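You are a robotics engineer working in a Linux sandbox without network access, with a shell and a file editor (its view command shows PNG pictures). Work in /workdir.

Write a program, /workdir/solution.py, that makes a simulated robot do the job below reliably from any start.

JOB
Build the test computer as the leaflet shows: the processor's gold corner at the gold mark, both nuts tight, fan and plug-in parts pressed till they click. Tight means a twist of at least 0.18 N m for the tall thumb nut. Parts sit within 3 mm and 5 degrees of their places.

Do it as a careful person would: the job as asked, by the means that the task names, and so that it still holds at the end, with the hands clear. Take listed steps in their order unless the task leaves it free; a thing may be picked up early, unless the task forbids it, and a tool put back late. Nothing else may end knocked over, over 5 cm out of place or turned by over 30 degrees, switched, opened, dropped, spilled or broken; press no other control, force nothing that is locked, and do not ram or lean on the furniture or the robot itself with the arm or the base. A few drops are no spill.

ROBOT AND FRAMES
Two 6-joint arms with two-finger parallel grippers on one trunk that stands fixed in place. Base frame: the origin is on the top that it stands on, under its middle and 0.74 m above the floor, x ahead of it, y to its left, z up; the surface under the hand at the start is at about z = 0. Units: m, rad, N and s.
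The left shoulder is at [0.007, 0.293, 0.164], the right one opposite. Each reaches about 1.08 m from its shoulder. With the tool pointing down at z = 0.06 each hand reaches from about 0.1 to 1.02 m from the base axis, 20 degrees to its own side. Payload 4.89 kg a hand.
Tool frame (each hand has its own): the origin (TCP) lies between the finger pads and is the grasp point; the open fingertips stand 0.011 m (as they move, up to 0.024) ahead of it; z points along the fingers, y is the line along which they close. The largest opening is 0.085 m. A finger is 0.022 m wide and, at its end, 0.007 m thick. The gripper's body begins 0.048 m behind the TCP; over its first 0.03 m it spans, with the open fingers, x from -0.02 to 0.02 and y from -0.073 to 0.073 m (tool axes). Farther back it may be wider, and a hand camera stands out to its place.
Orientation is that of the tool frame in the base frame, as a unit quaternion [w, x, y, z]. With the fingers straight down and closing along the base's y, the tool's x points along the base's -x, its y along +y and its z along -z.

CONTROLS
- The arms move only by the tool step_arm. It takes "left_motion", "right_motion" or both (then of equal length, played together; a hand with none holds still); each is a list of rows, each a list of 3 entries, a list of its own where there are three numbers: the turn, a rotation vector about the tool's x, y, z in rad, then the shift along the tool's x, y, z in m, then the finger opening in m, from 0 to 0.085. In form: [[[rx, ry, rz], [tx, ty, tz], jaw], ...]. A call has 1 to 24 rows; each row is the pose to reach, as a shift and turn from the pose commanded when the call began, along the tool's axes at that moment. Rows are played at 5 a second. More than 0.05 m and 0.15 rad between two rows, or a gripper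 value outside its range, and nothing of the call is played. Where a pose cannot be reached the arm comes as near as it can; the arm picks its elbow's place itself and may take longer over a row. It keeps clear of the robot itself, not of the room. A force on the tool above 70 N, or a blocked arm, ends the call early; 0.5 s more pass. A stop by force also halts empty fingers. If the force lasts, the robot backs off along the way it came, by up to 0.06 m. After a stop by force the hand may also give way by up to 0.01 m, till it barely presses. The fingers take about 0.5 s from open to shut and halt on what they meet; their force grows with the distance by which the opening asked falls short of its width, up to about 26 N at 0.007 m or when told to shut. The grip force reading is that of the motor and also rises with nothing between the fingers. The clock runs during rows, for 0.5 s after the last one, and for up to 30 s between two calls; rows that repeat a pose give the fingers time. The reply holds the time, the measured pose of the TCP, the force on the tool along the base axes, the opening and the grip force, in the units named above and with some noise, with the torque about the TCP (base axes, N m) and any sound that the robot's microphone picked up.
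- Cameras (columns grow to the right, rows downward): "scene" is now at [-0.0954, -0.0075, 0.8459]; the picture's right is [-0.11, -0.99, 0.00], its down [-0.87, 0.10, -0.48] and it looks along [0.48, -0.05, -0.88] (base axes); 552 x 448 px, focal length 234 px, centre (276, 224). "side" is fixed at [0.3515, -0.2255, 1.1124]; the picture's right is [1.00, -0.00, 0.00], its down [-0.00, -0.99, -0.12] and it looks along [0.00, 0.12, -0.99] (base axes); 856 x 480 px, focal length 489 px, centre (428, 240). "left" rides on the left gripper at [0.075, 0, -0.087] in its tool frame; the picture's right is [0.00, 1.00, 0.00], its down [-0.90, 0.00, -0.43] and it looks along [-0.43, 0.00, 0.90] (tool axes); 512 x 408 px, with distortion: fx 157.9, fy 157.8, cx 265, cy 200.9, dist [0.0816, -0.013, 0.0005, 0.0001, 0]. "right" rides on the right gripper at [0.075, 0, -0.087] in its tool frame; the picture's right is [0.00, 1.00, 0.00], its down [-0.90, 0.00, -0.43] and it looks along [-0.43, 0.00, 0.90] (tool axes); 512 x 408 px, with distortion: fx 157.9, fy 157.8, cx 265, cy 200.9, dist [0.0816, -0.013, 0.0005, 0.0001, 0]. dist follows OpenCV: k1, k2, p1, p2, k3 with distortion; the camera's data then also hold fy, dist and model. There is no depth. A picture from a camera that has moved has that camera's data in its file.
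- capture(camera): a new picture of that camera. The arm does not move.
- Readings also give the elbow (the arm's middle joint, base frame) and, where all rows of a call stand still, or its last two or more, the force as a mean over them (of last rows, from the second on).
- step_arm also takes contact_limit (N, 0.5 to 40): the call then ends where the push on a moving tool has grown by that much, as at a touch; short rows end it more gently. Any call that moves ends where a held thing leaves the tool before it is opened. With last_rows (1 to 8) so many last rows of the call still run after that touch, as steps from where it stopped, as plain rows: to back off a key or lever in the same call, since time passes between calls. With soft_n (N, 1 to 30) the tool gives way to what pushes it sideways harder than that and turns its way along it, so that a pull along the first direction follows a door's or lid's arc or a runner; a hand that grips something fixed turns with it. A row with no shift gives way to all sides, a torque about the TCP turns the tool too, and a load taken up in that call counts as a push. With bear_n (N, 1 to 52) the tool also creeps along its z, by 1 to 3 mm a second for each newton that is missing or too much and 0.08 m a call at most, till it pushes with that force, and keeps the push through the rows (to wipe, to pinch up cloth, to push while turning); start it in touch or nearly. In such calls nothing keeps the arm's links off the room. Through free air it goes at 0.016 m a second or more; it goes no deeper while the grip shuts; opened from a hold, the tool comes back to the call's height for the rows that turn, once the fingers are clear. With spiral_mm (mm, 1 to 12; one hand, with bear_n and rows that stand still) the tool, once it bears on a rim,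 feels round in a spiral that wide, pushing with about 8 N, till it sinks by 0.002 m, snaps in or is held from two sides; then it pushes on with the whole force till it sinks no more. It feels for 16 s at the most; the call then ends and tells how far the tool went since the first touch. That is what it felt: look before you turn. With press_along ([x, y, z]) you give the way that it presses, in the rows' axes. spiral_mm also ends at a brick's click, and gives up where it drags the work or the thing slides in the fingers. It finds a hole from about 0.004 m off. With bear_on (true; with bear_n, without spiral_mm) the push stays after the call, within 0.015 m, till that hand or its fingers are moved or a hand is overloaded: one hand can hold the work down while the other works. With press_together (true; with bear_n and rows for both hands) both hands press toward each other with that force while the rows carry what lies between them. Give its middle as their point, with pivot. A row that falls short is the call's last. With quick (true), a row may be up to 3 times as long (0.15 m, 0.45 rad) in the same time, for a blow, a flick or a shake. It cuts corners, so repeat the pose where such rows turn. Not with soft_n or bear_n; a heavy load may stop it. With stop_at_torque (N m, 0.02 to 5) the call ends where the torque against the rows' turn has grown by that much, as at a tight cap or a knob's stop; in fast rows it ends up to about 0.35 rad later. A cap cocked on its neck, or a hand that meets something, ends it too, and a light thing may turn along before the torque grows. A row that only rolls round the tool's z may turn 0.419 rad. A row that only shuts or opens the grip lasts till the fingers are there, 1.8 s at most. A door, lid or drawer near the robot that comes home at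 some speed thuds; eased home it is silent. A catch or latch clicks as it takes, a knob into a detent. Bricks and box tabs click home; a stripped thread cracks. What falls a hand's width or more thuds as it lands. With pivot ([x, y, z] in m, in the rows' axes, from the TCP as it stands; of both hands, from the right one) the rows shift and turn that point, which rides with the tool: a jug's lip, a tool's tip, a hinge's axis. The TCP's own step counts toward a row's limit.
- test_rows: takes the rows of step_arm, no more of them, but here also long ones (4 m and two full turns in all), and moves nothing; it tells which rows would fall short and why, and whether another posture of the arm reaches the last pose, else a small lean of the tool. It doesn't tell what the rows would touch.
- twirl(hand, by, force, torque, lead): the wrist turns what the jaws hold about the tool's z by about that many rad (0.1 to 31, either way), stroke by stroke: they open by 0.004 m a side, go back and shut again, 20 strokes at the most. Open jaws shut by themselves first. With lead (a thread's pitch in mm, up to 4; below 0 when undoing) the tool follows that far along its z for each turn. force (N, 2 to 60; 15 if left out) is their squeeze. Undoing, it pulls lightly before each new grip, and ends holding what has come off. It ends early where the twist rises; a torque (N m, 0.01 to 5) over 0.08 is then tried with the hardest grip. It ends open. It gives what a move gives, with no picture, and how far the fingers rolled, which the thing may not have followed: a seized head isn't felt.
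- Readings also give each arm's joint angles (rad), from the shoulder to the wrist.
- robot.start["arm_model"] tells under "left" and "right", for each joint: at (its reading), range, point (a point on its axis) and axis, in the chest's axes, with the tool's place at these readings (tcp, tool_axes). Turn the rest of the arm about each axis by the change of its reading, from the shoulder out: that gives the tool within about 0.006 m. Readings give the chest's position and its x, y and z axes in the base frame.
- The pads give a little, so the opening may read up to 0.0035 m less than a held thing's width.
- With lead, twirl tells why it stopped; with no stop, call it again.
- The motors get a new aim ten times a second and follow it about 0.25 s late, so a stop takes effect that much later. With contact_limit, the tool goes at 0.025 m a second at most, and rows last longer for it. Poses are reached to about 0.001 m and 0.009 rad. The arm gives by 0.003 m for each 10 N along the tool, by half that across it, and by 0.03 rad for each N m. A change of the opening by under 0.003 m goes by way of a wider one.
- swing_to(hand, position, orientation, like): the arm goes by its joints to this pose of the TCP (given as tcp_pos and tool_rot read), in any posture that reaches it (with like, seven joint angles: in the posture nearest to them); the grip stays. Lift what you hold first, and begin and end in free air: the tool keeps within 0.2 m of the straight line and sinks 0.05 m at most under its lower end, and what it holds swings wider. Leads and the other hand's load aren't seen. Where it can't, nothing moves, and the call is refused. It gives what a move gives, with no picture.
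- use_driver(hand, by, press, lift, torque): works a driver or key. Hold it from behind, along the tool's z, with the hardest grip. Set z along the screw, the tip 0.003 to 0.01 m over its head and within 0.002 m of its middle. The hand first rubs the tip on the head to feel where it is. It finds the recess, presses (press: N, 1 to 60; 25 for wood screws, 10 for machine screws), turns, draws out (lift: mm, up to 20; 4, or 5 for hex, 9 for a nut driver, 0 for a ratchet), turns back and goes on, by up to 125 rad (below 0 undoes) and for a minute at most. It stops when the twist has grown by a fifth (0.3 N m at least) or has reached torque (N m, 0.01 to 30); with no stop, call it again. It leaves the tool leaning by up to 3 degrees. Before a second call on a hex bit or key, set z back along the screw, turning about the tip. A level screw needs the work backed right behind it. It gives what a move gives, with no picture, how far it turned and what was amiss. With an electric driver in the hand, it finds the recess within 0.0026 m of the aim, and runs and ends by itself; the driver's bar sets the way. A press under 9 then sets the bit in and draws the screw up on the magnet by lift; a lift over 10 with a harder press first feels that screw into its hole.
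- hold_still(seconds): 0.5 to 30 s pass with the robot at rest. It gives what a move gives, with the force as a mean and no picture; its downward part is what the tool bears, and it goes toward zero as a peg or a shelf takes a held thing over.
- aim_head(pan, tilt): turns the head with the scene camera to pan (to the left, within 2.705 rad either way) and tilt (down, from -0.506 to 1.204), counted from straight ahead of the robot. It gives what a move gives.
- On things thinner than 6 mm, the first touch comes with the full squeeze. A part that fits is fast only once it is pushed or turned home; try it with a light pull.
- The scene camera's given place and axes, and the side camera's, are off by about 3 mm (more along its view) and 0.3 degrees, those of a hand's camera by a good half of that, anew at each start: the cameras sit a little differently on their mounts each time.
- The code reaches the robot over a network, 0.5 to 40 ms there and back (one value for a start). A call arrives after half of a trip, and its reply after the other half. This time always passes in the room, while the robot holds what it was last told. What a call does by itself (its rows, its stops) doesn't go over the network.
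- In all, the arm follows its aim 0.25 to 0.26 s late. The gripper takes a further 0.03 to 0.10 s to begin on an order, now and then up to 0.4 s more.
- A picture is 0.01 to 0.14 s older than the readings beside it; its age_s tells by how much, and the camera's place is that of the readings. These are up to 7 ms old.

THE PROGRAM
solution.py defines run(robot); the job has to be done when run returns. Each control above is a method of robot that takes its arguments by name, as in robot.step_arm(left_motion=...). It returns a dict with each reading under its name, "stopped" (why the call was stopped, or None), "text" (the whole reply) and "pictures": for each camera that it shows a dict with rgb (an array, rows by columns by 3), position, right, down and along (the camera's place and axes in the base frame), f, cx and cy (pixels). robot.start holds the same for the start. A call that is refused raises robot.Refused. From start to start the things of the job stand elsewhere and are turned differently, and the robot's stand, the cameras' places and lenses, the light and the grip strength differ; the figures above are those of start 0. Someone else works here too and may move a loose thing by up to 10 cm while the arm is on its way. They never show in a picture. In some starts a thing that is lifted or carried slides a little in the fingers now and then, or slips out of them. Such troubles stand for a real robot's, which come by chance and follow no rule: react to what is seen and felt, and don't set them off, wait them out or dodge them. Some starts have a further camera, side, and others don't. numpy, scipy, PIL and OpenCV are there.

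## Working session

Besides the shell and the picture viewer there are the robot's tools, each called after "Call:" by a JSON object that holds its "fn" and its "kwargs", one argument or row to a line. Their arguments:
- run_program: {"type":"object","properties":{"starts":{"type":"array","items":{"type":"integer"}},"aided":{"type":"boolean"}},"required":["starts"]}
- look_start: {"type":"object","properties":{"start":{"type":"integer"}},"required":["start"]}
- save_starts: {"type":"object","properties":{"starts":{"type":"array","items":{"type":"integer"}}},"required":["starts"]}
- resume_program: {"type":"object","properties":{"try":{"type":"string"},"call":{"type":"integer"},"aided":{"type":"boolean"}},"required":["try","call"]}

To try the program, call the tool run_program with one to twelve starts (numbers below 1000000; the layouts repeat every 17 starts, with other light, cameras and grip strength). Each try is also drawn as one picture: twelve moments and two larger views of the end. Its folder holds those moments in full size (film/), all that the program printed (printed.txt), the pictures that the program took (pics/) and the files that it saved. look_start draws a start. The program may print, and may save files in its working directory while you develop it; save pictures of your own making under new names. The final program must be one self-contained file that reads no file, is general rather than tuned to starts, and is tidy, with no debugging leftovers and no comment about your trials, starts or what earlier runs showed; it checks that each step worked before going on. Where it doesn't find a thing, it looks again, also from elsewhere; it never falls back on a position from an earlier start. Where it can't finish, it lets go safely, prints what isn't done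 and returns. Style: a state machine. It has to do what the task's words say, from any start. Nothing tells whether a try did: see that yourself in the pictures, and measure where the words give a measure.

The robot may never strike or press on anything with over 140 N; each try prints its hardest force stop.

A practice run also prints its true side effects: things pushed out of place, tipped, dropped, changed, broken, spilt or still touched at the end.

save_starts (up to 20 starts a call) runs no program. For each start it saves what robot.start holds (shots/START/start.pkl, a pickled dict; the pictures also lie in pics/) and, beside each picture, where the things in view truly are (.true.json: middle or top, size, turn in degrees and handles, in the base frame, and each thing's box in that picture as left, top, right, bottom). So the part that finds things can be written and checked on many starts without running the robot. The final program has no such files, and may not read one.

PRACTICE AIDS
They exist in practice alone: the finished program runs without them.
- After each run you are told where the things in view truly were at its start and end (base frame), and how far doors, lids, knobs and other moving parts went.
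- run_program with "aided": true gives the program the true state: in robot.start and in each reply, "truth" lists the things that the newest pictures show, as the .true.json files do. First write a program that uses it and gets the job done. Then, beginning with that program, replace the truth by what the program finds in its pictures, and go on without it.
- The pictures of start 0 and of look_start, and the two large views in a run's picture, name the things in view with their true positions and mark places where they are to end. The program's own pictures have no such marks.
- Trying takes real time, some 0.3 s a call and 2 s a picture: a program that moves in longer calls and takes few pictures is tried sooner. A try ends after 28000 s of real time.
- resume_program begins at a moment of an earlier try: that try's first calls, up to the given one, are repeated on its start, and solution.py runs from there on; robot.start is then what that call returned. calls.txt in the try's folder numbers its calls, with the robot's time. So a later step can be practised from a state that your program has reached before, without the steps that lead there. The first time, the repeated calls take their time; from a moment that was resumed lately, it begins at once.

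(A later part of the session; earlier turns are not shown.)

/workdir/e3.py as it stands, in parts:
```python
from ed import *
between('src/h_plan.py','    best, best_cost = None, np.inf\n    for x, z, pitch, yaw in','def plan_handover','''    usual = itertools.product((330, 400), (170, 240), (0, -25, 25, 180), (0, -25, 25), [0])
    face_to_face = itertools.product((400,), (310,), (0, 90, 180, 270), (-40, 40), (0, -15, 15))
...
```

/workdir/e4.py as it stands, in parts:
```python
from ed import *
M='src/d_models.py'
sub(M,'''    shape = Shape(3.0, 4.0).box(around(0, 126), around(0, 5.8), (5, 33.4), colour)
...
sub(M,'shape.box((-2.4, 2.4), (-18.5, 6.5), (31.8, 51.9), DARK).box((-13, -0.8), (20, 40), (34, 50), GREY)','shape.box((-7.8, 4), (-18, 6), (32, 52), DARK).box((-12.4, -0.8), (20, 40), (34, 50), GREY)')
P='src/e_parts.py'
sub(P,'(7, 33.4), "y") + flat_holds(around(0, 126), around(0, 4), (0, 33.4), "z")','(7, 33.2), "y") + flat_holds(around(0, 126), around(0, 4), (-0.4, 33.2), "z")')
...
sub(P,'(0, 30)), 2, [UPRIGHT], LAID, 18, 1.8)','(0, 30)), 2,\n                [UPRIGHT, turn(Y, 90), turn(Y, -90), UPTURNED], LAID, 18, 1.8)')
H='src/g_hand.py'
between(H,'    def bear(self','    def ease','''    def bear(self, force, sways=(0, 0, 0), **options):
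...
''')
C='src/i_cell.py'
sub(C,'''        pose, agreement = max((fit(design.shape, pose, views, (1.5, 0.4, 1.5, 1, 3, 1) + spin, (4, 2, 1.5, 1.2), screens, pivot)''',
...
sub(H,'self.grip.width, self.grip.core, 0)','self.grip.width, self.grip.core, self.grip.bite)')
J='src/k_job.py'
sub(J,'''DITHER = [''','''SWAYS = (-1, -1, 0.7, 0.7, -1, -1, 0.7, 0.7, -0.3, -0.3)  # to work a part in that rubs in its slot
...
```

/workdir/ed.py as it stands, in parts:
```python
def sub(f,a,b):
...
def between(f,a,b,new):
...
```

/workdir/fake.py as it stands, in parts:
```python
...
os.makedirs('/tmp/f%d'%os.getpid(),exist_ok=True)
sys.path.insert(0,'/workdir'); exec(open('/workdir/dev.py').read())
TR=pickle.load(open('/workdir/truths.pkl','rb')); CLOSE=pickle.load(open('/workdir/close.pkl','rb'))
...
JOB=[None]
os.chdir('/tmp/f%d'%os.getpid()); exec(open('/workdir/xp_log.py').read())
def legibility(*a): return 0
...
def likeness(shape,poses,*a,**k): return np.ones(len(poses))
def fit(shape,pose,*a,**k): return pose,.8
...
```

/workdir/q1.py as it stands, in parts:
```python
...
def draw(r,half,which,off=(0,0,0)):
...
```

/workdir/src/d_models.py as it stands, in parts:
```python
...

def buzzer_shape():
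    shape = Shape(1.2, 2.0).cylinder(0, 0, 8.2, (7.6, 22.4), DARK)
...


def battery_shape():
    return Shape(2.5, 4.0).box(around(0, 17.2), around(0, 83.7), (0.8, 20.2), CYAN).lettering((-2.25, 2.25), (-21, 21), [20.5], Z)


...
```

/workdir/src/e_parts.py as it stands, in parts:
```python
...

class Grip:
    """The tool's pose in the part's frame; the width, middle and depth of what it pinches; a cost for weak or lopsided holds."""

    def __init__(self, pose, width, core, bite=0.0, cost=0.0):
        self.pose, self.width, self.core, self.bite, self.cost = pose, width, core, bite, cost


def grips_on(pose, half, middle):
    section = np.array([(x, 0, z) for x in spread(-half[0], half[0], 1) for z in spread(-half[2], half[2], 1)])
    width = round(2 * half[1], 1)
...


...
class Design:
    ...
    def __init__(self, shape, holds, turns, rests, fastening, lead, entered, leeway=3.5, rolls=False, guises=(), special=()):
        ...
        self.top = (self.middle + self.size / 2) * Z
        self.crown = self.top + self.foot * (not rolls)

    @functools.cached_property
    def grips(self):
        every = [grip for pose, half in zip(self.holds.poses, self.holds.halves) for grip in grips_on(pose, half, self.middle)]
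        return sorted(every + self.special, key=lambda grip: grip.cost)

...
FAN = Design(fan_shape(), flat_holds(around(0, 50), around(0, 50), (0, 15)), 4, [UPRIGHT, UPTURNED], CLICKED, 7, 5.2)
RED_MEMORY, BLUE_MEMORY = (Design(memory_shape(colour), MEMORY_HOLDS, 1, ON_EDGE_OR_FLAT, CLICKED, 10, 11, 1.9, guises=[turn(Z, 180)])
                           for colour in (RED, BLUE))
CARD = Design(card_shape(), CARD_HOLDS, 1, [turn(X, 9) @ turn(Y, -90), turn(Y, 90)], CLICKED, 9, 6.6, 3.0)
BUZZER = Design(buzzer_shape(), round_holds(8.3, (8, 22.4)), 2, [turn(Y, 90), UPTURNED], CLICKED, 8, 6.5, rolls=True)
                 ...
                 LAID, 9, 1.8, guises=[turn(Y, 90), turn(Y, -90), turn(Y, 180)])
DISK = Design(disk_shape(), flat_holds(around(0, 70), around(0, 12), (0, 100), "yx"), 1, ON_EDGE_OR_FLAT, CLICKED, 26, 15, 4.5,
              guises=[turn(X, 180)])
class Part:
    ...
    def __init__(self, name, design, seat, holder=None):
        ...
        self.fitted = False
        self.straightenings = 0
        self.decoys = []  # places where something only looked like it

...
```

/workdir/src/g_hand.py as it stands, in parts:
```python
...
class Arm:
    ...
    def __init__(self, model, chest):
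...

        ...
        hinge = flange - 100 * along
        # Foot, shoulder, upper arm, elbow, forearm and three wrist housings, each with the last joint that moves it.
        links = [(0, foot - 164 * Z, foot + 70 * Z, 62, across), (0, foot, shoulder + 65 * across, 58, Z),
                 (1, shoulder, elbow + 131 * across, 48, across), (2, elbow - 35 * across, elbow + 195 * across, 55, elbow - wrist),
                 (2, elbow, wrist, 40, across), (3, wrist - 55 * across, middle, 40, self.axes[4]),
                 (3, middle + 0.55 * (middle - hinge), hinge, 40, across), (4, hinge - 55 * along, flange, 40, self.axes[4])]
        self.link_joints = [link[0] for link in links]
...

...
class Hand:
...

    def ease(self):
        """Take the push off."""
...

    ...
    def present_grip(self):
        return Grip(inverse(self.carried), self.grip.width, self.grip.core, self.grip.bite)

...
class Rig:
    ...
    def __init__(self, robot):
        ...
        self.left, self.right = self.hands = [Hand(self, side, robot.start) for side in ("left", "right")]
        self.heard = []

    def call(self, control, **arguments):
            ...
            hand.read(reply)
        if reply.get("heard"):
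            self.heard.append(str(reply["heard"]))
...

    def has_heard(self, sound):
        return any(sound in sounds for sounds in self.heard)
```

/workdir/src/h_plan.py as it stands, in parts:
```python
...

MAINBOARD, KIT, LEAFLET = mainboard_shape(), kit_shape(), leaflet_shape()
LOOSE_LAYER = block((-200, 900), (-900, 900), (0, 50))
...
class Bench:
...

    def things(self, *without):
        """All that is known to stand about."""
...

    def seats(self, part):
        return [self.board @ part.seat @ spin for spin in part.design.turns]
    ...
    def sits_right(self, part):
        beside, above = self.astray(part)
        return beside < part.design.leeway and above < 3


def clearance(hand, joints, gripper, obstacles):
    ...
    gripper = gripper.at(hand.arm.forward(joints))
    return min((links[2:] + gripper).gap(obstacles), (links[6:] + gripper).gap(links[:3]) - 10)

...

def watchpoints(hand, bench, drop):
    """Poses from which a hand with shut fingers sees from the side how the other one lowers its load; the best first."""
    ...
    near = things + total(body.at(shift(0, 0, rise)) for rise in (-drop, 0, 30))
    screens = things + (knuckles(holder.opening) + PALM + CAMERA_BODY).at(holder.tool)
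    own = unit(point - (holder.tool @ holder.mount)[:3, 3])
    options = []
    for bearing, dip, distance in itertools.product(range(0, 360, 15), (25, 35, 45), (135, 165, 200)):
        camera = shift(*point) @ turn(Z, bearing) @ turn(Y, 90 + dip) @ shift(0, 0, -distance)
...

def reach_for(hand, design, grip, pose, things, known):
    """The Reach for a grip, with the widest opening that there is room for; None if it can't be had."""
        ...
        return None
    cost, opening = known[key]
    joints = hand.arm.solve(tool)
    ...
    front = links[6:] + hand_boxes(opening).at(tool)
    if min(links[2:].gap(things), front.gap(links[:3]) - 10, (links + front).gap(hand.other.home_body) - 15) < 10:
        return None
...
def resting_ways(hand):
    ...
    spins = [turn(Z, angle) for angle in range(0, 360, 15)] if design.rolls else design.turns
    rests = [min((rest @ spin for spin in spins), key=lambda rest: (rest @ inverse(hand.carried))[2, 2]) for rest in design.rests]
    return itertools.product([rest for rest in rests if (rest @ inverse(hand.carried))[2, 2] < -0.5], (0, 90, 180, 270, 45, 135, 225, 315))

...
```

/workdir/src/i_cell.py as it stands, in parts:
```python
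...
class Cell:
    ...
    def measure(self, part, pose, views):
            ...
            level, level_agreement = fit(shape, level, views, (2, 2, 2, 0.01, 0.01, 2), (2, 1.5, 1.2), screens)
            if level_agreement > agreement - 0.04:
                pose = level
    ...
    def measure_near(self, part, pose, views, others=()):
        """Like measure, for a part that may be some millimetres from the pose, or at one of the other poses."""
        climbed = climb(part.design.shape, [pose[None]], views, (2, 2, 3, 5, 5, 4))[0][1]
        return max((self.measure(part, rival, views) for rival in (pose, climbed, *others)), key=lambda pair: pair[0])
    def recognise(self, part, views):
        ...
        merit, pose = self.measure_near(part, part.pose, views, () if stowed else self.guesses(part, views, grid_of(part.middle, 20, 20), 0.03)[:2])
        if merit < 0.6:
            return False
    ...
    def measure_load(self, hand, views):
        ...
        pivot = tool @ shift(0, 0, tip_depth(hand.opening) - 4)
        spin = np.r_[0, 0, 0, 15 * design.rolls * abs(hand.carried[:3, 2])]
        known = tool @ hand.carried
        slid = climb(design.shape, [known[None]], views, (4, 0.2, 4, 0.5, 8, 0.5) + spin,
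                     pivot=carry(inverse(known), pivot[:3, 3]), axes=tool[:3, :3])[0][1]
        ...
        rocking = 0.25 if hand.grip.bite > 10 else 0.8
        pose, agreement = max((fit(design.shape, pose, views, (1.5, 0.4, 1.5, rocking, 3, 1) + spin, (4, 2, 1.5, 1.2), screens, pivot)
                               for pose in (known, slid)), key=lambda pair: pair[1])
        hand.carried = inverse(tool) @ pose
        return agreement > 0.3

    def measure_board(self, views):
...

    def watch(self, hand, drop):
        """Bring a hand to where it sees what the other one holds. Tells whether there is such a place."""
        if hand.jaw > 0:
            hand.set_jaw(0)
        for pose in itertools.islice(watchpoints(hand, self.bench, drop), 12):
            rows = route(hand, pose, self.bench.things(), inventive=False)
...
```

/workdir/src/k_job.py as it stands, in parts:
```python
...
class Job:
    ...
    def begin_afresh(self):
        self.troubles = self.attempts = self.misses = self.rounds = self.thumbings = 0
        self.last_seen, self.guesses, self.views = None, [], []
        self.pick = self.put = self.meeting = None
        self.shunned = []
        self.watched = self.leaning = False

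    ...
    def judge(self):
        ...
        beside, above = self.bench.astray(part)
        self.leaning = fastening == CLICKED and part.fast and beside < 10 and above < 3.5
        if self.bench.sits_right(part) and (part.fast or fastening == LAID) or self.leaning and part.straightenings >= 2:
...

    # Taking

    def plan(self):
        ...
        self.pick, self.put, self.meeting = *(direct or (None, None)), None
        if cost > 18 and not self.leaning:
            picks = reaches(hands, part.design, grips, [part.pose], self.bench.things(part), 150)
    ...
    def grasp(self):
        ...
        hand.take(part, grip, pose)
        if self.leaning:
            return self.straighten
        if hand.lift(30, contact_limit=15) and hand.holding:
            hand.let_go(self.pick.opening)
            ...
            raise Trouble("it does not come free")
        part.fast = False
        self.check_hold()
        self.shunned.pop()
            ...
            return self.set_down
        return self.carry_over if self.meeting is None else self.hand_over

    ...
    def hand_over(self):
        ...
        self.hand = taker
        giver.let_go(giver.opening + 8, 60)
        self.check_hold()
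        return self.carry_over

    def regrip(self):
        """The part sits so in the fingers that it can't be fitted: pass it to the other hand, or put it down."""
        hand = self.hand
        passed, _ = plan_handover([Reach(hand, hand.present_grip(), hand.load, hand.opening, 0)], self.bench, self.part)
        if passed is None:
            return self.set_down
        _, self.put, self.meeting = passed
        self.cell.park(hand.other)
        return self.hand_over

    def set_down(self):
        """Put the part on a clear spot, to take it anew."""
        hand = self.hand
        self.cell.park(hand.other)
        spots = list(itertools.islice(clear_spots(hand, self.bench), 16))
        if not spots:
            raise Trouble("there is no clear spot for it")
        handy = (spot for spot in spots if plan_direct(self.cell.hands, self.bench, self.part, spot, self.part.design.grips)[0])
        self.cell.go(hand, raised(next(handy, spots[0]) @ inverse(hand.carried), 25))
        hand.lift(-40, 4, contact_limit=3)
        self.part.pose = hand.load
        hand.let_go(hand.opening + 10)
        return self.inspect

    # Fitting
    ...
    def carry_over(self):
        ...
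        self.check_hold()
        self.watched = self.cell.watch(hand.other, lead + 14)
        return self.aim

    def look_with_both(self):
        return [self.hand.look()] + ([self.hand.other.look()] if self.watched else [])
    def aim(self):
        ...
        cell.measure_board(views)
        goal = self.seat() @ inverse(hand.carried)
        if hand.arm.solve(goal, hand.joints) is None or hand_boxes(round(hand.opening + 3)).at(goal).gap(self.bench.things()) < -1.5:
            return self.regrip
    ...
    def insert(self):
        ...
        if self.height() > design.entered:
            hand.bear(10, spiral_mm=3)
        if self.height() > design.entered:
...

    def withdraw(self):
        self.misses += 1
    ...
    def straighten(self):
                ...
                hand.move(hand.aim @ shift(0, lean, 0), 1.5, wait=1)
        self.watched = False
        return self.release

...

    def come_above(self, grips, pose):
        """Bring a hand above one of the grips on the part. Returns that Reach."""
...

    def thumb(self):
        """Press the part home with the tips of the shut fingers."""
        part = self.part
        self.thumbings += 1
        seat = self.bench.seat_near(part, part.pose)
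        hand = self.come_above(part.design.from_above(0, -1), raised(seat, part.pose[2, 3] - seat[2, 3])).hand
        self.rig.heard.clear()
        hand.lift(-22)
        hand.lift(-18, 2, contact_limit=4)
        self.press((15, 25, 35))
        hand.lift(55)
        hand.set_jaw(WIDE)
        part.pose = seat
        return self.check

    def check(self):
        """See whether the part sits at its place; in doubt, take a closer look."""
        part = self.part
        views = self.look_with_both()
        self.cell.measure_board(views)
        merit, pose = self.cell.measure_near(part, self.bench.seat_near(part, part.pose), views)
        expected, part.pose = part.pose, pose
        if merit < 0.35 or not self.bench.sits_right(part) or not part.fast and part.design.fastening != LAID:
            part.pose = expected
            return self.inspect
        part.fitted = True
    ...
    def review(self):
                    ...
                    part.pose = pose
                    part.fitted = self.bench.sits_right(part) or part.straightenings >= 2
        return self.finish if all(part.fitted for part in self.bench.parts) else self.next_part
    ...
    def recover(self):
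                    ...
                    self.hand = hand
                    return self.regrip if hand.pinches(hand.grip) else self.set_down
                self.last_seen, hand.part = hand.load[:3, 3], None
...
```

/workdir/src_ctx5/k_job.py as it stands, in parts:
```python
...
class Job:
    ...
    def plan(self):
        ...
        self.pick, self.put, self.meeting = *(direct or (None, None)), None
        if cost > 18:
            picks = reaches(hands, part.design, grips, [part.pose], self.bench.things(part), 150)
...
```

```bash
cd /workdir && cp -r src src_ctx7 && cat > /tmp/e.py <<'E'
import sys; sys.path.insert(0,'/workdir')
from ed import *
G,H,I,K,E_,D='src/g_hand.py','src/h_plan.py','src/i_cell.py','src/k_job.py','src/e_parts.py','src/d_models.py'
# arm
sub(G,"""        # Foot, shoulder, upper arm, elbow, forearm and three wrist housings, each with the last joint that moves it.
""","""        # Foot, shoulder, upper arm, elbow, forearm, its end and three wrist housings, each with the last joint that moves it.
""")
sub(G,"""                 (2, elbow, wrist, 40, across), (3, wrist - 55 * across, middle, 40, self.axes[4]),
""","""                 (2, elbow, wrist, 44, across), (2, wrist - 62 * across, wrist + 50 * across, 62, elbow - wrist),
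                 (3, wrist, middle, 42, self.axes[4]),
""")
for f in (H,):
    s=open('/workdir/'+f).read().replace('links[6:]','links[7:]'); open('/workdir/'+f,'w').write(s)
sub(G,'''    def ease(self):''','''    def draw(self, goal, way):
        """Creep along a direction till the tool is level with a pose, however much the arm gives."""
        for _ in range(4):
            rest = (goal - self.tool)[:3, 3] @ way
            if abs(rest) < 0.4 or self.move(shift(*rest * way) @ self.aim, 1.5, wait=1, contact_limit=5):
                break

    def ease(self):''')
sub(G,"return Grip(inverse(self.carried), self.grip.width, self.grip.core, self.grip.bite)","return Grip(inverse(self.carried), self.grip.width, self.grip.core, self.grip.bite, taken=True)")
sub(G,"        self.heard = []\n",'        self.heard = ""\n')
between(G,'        if reply.get("heard"):','    def has_heard','''        self.heard += str(reply.get("heard") or "")
        return reply
''')
s=open('/workdir/'+G).read(); s=s[:s.index('    def has_heard')].rstrip()+'\n'; open('/workdir/'+G,'w').write(s)
# parts
between(E_,'class Grip:','def grips_on','''class Grip:
    """The tool's pose in the part's frame; the width, middle and depth of what it pinches; a cost for weak or lopsided holds."""

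    def __init__(self, pose, width, core, bite=0.0, cost=0.0, taken=False):
        self.pose, self.width, self.core, self.bite, self.cost = pose, width, core, bite, cost
        self.taken = taken  # a hand has this grip already, so less room will do


''')
sub(E_,'''        self.crown = self.top + self.foot * (not rolls)
''','''        self.crown = self.top + self.foot * (not rolls)
        self.thin = np.eye(3)[np.argmin(self.size[:2])] * (min(self.size[:2]) < self.size[2] / 2)  # the way in which it may lean
''')
sub(E_,'''        return sorted(every + self.special''','''        for grip in every:
            if self.fastening == CLICKED and grip.pose[2, 2] < -0.55:
                grip.cost += 0.2 * max(0, norm(carry(grip.pose, tip_depth(grip.width) * Z)[:2]) - 8)
        return sorted(every + self.special''')
sub(E_,"        self.straightenings = 0\n","        self.thumbings = 0\n")
between(D,'def buzzer_shape','def battery_shape','''def pins_shape():
    return Shape(1.2, 2.0).cylinder(0, 3.9, 0.9, (0, 7.6)).cylinder(0, -3.9, 0.9, (0, 7.6))


def buzzer_shape():
    shape = Shape(1.2, 2.0).cylinder(0, 0, 8.2, (7.6, 22.4), DARK)
    return shape.cylinder(0, 3.9, 0.9, (0, 7.6)).cylinder(0, -3.9, 0.9, (0, 7.6))


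''')
# plan
sub(H,"MAINBOARD, KIT, LEAFLET = mainboard_shape(), kit_shape(), leaflet_shape()","MAINBOARD, KIT, LEAFLET, PINS = mainboard_shape(), kit_shape(), leaflet_shape(), pins_shape()")
sub(H,'''    def things(self, *without):''','''    def ground(self):
        """What nothing can sink into."""
        return (BENCH[:1] + KIT.boxes[:1]).at(self.kit) + MAINBOARD.boxes[:1].at(self.board)

    def things(self, *without):''')
sub(H,'''        beside, above = self.astray(part)
        return beside < part.design.leeway and above < 3
''','''        """Whether a part is at its place. One that can be pressed is first held to a finer measure than is needed."""
        beside, above = self.astray(part)
        spare = max(0, 1.2 - 0.6 * part.thumbings) if part.design.fastening == CLICKED else 0
        return beside < part.design.leeway - spare and above < 2.8 - spare
''')
sub(E_,"CLICKED, 10, 11, 1.9,","CLICKED, 10, 11, 2.8,")
sub(E_,"CLICKED, 9, 6.6, 3.0)","CLICKED, 9, 6.6, 3.8)")
sub(E_,"CLICKED, 26, 15, 4.5,","CLICKED, 26, 15, 5.5,")
between(H,'def watchpoints','    screens = things + (knuckles','''def watchpoints(hand, bench, moves, dips, distances):
    """Poses from which a hand with shut fingers sees the other one's load from the side; the best first.

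    moves: where the other hand is going to be meanwhile.
    """
    holder, things = hand.other, bench.things()
    point, size = holder.load[:3, 3], holder.part.design.size
    near = things + total(holder.gripper().at(pose) + holder.arm.links(holder.joints).at(shift(*(pose - holder.tool)[:3, 3]))
                          for pose in [holder.tool] + moves)
''')
sub(H,"itertools.product(range(0, 360, 15), (25, 35, 45), (135, 165, 200))","itertools.product(range(0, 360, 15), dips, distances)")
between(H,'def reach_for','    cost, opening = known[key]','''def opening_for(design, grip, pose, things):
    """The cost and the size of the best opening that there is room for round a grip; or None."""
    tool = pose @ grip.pose
    near, options = things.near(tool[:3, 3], 220), []
    for spare in (16, 10, 6, 3.5):
        opening = min(WIDE, grip.width + spare)
        room = swept(opening, grip.width).at(tool).gap(near, far=5.0)
        if room > -1.8 if grip.taken else room > 0.3 and fits_part(design, grip, opening):
            options.append((4 / (max(room, 0) + 0.7) + 12 / (opening - grip.width) - 10 * min(room, 0), opening))
    return min(options, default=None)


def reach_for(hand, design, grip, pose, things, known):
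    """The Reach for a grip; None if it can't be had."""
    tool = pose @ grip.pose
    slant = np.degrees(np.arccos(np.clip(-tool[2, 2], -1, 1)))
    if slant > 56 + 8 * grip.taken:
        return None
    key = (id(grip), id(pose))
    if key not in known:
        known[key] = opening_for(design, grip, pose, things)
    if known[key] is None:
        return None
''')
sub(H,"(links + front).gap(hand.other.home_body) - 15) < 10:","(links + front).gap(hand.other.home_body) - 15) < 10 - 5 * grip.taken:")
sub(H,'''for rest in design.rests]
    return itertools''','''for rest in design.rests + [UPRIGHT]]
    return itertools''')
# cell
sub(I,'''            if level_agreement > agreement - 0.04:''','''            if level_agreement > agreement - (0.3 if self.bench.stowed(part, level) else 0.04):''')
sub(H,'''    def seats(self, part):''','''    def stowed(self, part, pose):
        """Whether a part at this pose is in its holder."""
        return part.holder is not None and max(apart(pose, self.kit @ part.holder)) < 6

    def seats(self, part):''')
between(I,'        climbed = climb(part.design.shape','        if merit < 0.6:','''        shape, floor = part.design.shape, Floor(self.bench.ground())
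        climbed = climb(shape, [pose[None]], views, (2, 2, 3, 5, 5, 4))[0][1]
        found = (self.measure(part, rival, views) for rival in (pose, climbed, *others))
        return max(((merit - 0.1 * np.clip(floor.sunk(shape, pose[None])[0] - 2.5, 0, 6), pose) for merit, pose in found),
                   key=lambda pair: pair[0])

    def recognise(self, part, views):
        """Measure a part in close views of the place where it is thought to be. Tells whether it is there."""
        design = part.design
        others = () if self.bench.stowed(part, part.pose) else self.guesses(part, views, grid_of(part.middle, 20, 20), 0.03)[:2]
        merit, pose = self.measure_near(part, part.pose, views, others)
''')
sub(I,'''        spin = np.r_[0, 0, 0, 15 * design.rolls * abs(hand.carried[:3, 2])]
''','')
sub(I,"(4, 0.2, 4, 0.5, 8, 0.5) + spin,","(4, 0.2, 4, 0.5, 8, 0.5),")
sub(I,"(1.5, 0.4, 1.5, rocking, 3, 1) + spin,","(1.5, 0.4, 1.5, rocking, 3, 1),")
sub(I,'''        hand.carried = inverse(tool) @ pose
        return agreement > 0.3
''','''        spin = untwist(inverse(known) @ pose)[5] * design.rolls
        hand.carried = inverse(tool) @ pose @ turn(Z, -spin)
        return agreement > 0.3

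    def measure_pins(self, hand):
        """Turn the buzzer before the other hand's camera, to see where its pins stand. Tells whether they are seen."""
        spins = np.array([turn(Z, angle) for angle in range(0, 180, 2)])
        poses = [hand.aim @ turn(Z, angle) for angle in range(0, 180, 30)]
        if not self.watch(hand.other, poses, (0, 12), (100, 120, 145)):
            return False
        scores = np.zeros(len(spins))
        for pose in poses:
            hand.move(pose, wait=1)
            view = hand.other.look()
            seen = fit(BUZZER.shape, hand.load, [view], (2, 2, 2, 2, 2, 0.01), (4, 2, 1.5), pivot=hand.load @ shift(*BUZZER.middle))[0]
            scores += likeness(PINS, seen @ spins, [view])
        hand.carried = hand.carried @ spins[np.argmax(ndimage.gaussian_filter1d(scores, 3, mode="wrap"))]
        return True
''')
between(I,'    def watch(self','        if hand.jaw > 0','''    def watch(self, hand, moves, dips=(25, 35, 45), distances=(135, 165, 200)):
        """Bring a hand to where it sees what the other one holds. Tells whether there is such a place."""
''')
sub(I,"watchpoints(hand, self.bench, drop)","watchpoints(hand, self.bench, moves, dips, distances)")
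# job
sub(K,"self.troubles = self.attempts = self.misses = self.rounds = self.thumbings = 0","self.troubles = self.attempts = self.misses = self.rounds = 0")
sub(K,"self.watched = self.leaning = False","self.watched = False\n        self.rig.heard = \"\"")
between(K,'        self.leaning = fastening','    # Taking','''        if self.bench.sits_right(part) and (self.listen() or fastening == LAID):
            part.fitted = True
            return self.next_part
        self.attempts += 1
        if self.attempts > PATIENCE:
            return self.give_up
        if fastening == SCREWED and beside < 4 and above < part.design.entered:
            return self.screw
        if fastening == CLICKED and beside < (12 if part.fast else 7) and above < 7 and part.thumbings < 3:
            return self.thumb
        return self.plan

''')
sub(K,"if cost > 18 and not self.leaning:","if cost > 18:")
sub(K,'''        if self.leaning:
            return self.straighten
        if hand.lift(30, contact_limit=15) and hand.holding:''','''        if hand.lift(30, contact_limit=25 if part.fast else 15) and hand.holding:''')
sub(K,"        part.fast = False\n        self.check_hold()","        part.fast, part.thumbings = False, 0\n        self.check_hold()")
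sub(K,"return self.carry_over if self.meeting is None else self.hand_over","return self.show if self.meeting is None else self.hand_over")
between(K,'''        giver.let_go(giver.opening + 8, 60)''','''        passed, _ = plan_handover''','''        giver.let_go(giver.opening + 8, 60)
        self.check_hold()
        return self.show

    def show(self):
        """The buzzer rolls when it is taken, so its pins have to be found again."""
        hand, cell = self.hand, self.cell
        if self.part.design is not BUZZER:
            return self.carry_over
        cell.park(hand.other)
        cell.go(hand, shift(380, 30 * hand.sign, 220) @ turn(Z, 75) @ DOWN)
        self.check_hold()
        if not (cell.measure_load(hand, [hand.look()]) and cell.measure_pins(hand)):
            raise Trouble("its pins are not to be seen")
        return self.carry_over if self.choose_seat(self.bench.seats(self.part)) else self.regrip

    def choose_seat(self, seats):
        """Tells whether the hand can bring the part to one of the seats as it holds it now."""
        hand = self.hand
        ways = reaches([hand], self.part.design, [hand.present_grip()], seats, self.bench.things(), 1)
        if ways:
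            self.put = ways[0]
        return bool(ways)

    def regrip(self):
        """The part sits so in the fingers that it can't be fitted: pass it to the other hand, or put it down."""
        hand = self.hand
''')
sub(K,"self.cell.watch(hand.other, lead + 14)","self.cell.watch(hand.other, [raised(hand.tool, -lead - 14), raised(hand.tool, 30)])")
between(K,'''        goal = self.seat() @ inverse(hand.carried)
        if hand.arm.solve(goal''','''    def withdraw(self)''','''        if self.choose_seat([self.seat()]):
            return self.insert
        return self.carry_over if self.choose_seat(self.bench.seats(self.part)) else self.regrip

    def insert(self):
        """Lower the part till it bears, and feel for the way in if it has met the rim."""
        hand, design = self.hand, self.part.design
        goal = self.seat() @ shift(*DITHER[self.misses % len(DITHER)], 0) @ inverse(hand.carried)
        foot, start = carry(hand.carried, design.foot), design.lead + 2
        for _ in range(3):
            hand.settle(raised(goal, start), foot, (0.45, 0.45, 1.5))
            hand.lift(-start - 4, 2, contact_limit=4)
            self.check_hold()
            if hand.offset(goal, foot)[:2].max() < 1 or self.height() < 3 and design.fastening != CLICKED:
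                break
            start = min(start, self.height() + 3.5)
        hand.bear(5)
        if self.height() > design.entered:
            hand.bear(10, spiral_mm=design.groping)
        if self.height() > design.entered:
            return self.withdraw
        return self.push_home if design.fastening == CLICKED else self.release

    def listen(self):
        """Tells whether the part is fast: a click says that it has gone home, a pop that it has come loose."""
        sounds, self.rig.heard = self.rig.heard, ""
        if "snap" in sounds or "pop" in sounds:
            self.part.fast = sounds.rfind("snap") > sounds.rfind("pop")
        return self.part.fast

    def press(self, forces, sways=(0,) * 5):
        """Press ever harder till the part clicks. Tells whether it has."""
        for force in forces:
            if not self.listen():
                self.hand.bear(force, sways)
        return self.listen()

    def push_home(self):
        """Press the part in. If it slides in the fingers instead but is well in its socket, the thumb will do the rest."""
        hand, design = self.hand, self.part.design
        if self.press((10, 16, 21), SWAYS if design.thin.any() else (0,) * 5):
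            return self.release
        hand.ease()
        seen = self.cell.measure_load(hand, self.look_with_both())
        way = carry(hand.load, design.foot) - carry(self.seat(), design.foot)
        return self.release if seen and abs(way[:, :2]).max() < 2 and way[:, 2].mean() < 3.2 else self.withdraw

''')
sub(K,"spiral_mm=design.groping","spiral_mm=3")
between(K,'''        return self.aim

    def straighten(self)''','''    def come_above''','''        return self.show if self.part.design is BUZZER and self.misses % 2 == 0 else self.aim

    def release(self):
        hand, part, seat = self.hand, self.part, self.seat()
        spare = self.put.opening - hand.grip.width
        hand.ease()
        if part.design.thin.any():
            hand.draw(seat @ inverse(hand.carried), seat[:3, :3] @ part.design.thin)
            if spare < 7:  # fingers that spring open would knock its neighbour askew
                hand.set_jaw(hand.opening - 2.2)
                spare = 1.5
        part.pose = raised(seat, self.height() if part.design.fastening == SCREWED else 0)
        hand.let_go(hand.opening + spare)
        return self.screw if part.design.fastening == SCREWED else self.check

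''')
between(K,'''    def thumb(self):''','''    def check(self)''','''    def thumb(self):
        """With the tips of the shut fingers on the highest end of the part, draw it upright and press it home."""
        part, design = self.part, self.part.design
        part.thumbings += 1
        seat = self.bench.seat_near(part, part.pose)
        ways = carry(part.pose, design.crown) - carry(seat, design.crown)
        high = ways[:, 2] > ways[:, 2].max() - 1
        way, end = ways[high].mean(0), design.crown[high].mean(0) - design.top
        above = self.come_above(design.from_above(0, -1), shift(*way) @ seat @ shift(*end))
        hand = above.hand
        hand.settle(raised(above.tool, 5), fingertips(0), (1, 1, 2))
        hand.lift(-14, 2, contact_limit=3)
        upright, thin = shift(*-way) @ hand.tool, seat[:3, :3] @ design.thin
        hand.bear(5)
        hand.draw(upright, thin)
        hand.bear(20)
        self.press((28, 36))
        hand.bear(5)
        hand.draw(upright, thin)
        hand.lift(55)
        hand.set_jaw(WIDE)
        part.pose = seat
        return self.check

''')
sub(K,"or not part.fast and part.design.fastening != LAID:","or not self.listen() and part.design.fastening != LAID:")
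sub(K,"part.fitted = self.bench.sits_right(part) or part.straightenings >= 2","part.fitted = self.bench.sits_right(part)")
sub(K,'''                    return self.regrip if hand.pinches(hand.grip) else self.set_down''','''                    if not hand.pinches(hand.grip):
                        return self.set_down
                    return self.show if self.troubles % 2 and self.choose_seat(self.bench.seats(part)) else self.regrip''')
sub('xp_log.py',"'ease')","'ease','listen')")
E
python3 /tmp/e.py && sh mk.sh && export OMP_NUM_THREADS=1 OPENBLAS_NUM_THREADS=1 && cat fake.py | head -60
```

```text
"""kinematic dry run of the state machine, perception replaced by the truth"""
import os,sys
os.makedirs('/tmp/f%d'%os.getpid(),exist_ok=True)
sys.path.insert(0,'/workdir'); exec(open('/workdir/dev.py').read())
TR=pickle.load(open('/workdir/truths.pkl','rb')); CLOSE=pickle.load(open('/workdir/close.pkl','rb'))
class Robot:
    class Refused(Exception): pass
    def __init__(s,n):
        s.start=pickle.load(open(f'/workdir/shots/{n%17}/start.pkl','rb')); s.r={k:v for k,v in s.start.items() if k!='pictures'}; s.g=Rig(s); s.r['text']=''
        s.b=Bench(); from_truth(s.b,TR[n%17])
        for p in s.b.parts:
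            if (n,p.name) in CLOSE: p.pose=CLOSE[n,p.name]
    def step_arm(s,**a):
        j=JOB[0]; s.r['heard']=None; s.r['stopped']=None
        for h in s.g.hands:
            rows=a.get(h.side+'_motion'); H=getattr(j.rig,h.side)
            if not rows: continue
            assert len(rows)<=24; A=h.aim; prev=A; s.r[h.side+'_force']=[0,0,0]
            for r,t,jaw in rows:
                P=A@twist(np.r_[np.array(t)*1e3,np.degrees(r)]); d,an=apart(P,prev); assert d<=50 and (an<=8.59 or d<.01 and an<24),(d,an); prev=P
                q=h.arm.solve(P,h.joints)
                if q is None: print('IK?',TAG[0])
                else: h.joints=q
            if H.part and TAG[0].split()[0] in('insert','push_home'):
                z=(P@H.carried)[2,3]-j.seat()[2,3]
                z-=5.5*(H.part.design is NUT)
                if z<0:
                    P=raised(P,-z); s.r[h.side+'_force']=[0,0,8]; s.r['heard']='snap'; s.r['stopped']='touch' if 'contact_limit' in a else None
            if H.part and TAG[0].startswith('set_down') and 'contact_limit' in a: P=raised(P,max(0,Floor(j.bench.things()).sunk(H.part.design.shape,(P@H.carried)[None])[0])); s.r['stopped']='touch'
            w=(H.grip if H.part else j.pick.grip if TAG[0].startswith('grasp') else Grip(0,25.4,0) if TAG[0].startswith('screw') else j.put.grip).width if jaw==0 and (H.part or TAG[0].startswith('screw') or TAG[0].startswith(('grasp','hand_over')) and H is (j.hand if TAG[0].startswith('grasp') else j.hand.other)) else 0
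            h.aim=P; x,y,z,w_=Rotation.from_matrix(P[:3,:3]).as_quat(); s.r[h.side+'_tcp_pos']=P[:3,3]/1e3; s.r[h.side+'_tool_rot']=[w_,x,y,z]; s.r[h.side+'_opening']=jaw or w/1e3
            s.r[h.side+'_joint angles']=np.insert(h.joints,2,0); s.r['time_s']+=.5+.2*len(rows)
        return dict(s.r)
    def twirl(s,**a): return dict(s.r,stopped='the twist at the wrist rose to the torque asked for')
    def capture(s,camera):
        h=getattr(s.g,camera); P=h.aim@MOUNT; p=dict(s.start['pictures'][camera]); p['position']=P[:3,3]/1e3; p['right'],p['down'],p['along']=P[:3,:3].T
        return dict(pictures={camera:p})
JOB=[None]
os.chdir('/tmp/f%d'%os.getpid()); exec(open('/workdir/xp_log.py').read())
def legibility(*a): return 0
def goldness(*a): return 0
def likeness(shape,poses,*a,**k): return np.ones(len(poses))
def fit(shape,pose,*a,**k): return pose,.8
def climb(shape,crowds,*a,**k): return [(1,crowds[0][0])]
def adjust(s,l,slack,*a): return np.zeros(len(slack)),.8
def search(design,*a): return [(1,p.pose) for p in R.b.parts if p.design is design]
def best_of(shape,*a): return 1,(R.b.kit if shape is MAINBOARD else R.b.leaflet@LEAN)
wrap(Job,'__init__',lambda s,*a: JOB.__setitem__(0,s))
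if os.environ.get('X'): exec(open('/workdir/'+os.environ['X']).read())
for n in map(int,sys.argv[1:]):
    OUT=open(f'/tmp/fake{n}.txt','w',buffering=1); R=Robot(n); t=time.time(); LOG.clear(); run(R); print(n,'sim %.0f'%R.r['time_s'],'pics',len(LOG),'cpu %.0f'%(time.time()-t))
```

```bash
cd /workdir; wc -l src/*.py; ls; cat mk.sh; cat xp6.py
```

```text
   178 src/a_geometry.py
   190 src/b_shape.py
   200 src/c_view.py
   135 src/d_models.py
   153 src/e_parts.py
   169 src/f_find.py
   279 src/g_hand.py
   342 src/h_plan.py
   251 src/i_cell.py
   474 src/k_job.py
  2371 total
MR.pkl
ba.py
base0.py
cal0.pkl
close.pkl
dbg.py
dev.py
devfn.py
e1.py
e2.py
e3.py
e4.py
ed.py
fake.py
found_0.pkl
found_10.pkl
lg.sh
lg2.py
m1.py
m2.py
m3.py
m4.py
m5.py
m6.py
m7.py
mk.sh
pics
q1.py
q10.py
q2.py
q3.py
q4.py
q5.py
q6.py
q7.py
q8.py
q9.py
r1.py
r2.py
r3.py
r4.py
r5.py
runs
s1.py
s2.py
s3.py
shots
solution.py
src
src_ctx3
src_ctx4
src_ctx5
src_ctx7
start0
t2.py
t_find.py
t_plan.py
tools.py
truths.pkl
u1.py
u2.py
u3.py
u4.py
u5.py
u6.py
u7.py
u8.py
v
w1.py
w2.py
w3.py
w4.py
w5.py
w6.py
w7.py
w8.py
xp1.py
xp2.py
xp3.py
xp4.py
xp5.py
xp6.py
xp7.py
xp_common.py
xp_log.py
xp_truth.py
y1.py
y2.py
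y3.py
cd /workdir; cat src/[a-z]_*.py xp_log.py "$@" > solution.py; python3 -c "compile(open('/workdir/solution.py').read(),'s','exec')"

# experiment: skip some parts
SKIP=%s
_survey=Job.survey
def survey(self):
    r=_survey(self)
    for k in SKIP: self.bench.parts[k].fitted=True
    _mb=Bench.move_board
    def mb(b,board):
        keep=[(b.parts[k],b.parts[k].pose) for k in SKIP]; _mb(b,board)
        for p,T in keep: p.pose=T
    Bench.move_board=mb
    _sr=Bench.sits_right
    Bench.sits_right=lambda b,p: b.parts.index(p) in SKIP or _sr(b,p)
    return r
Job.survey=survey
```

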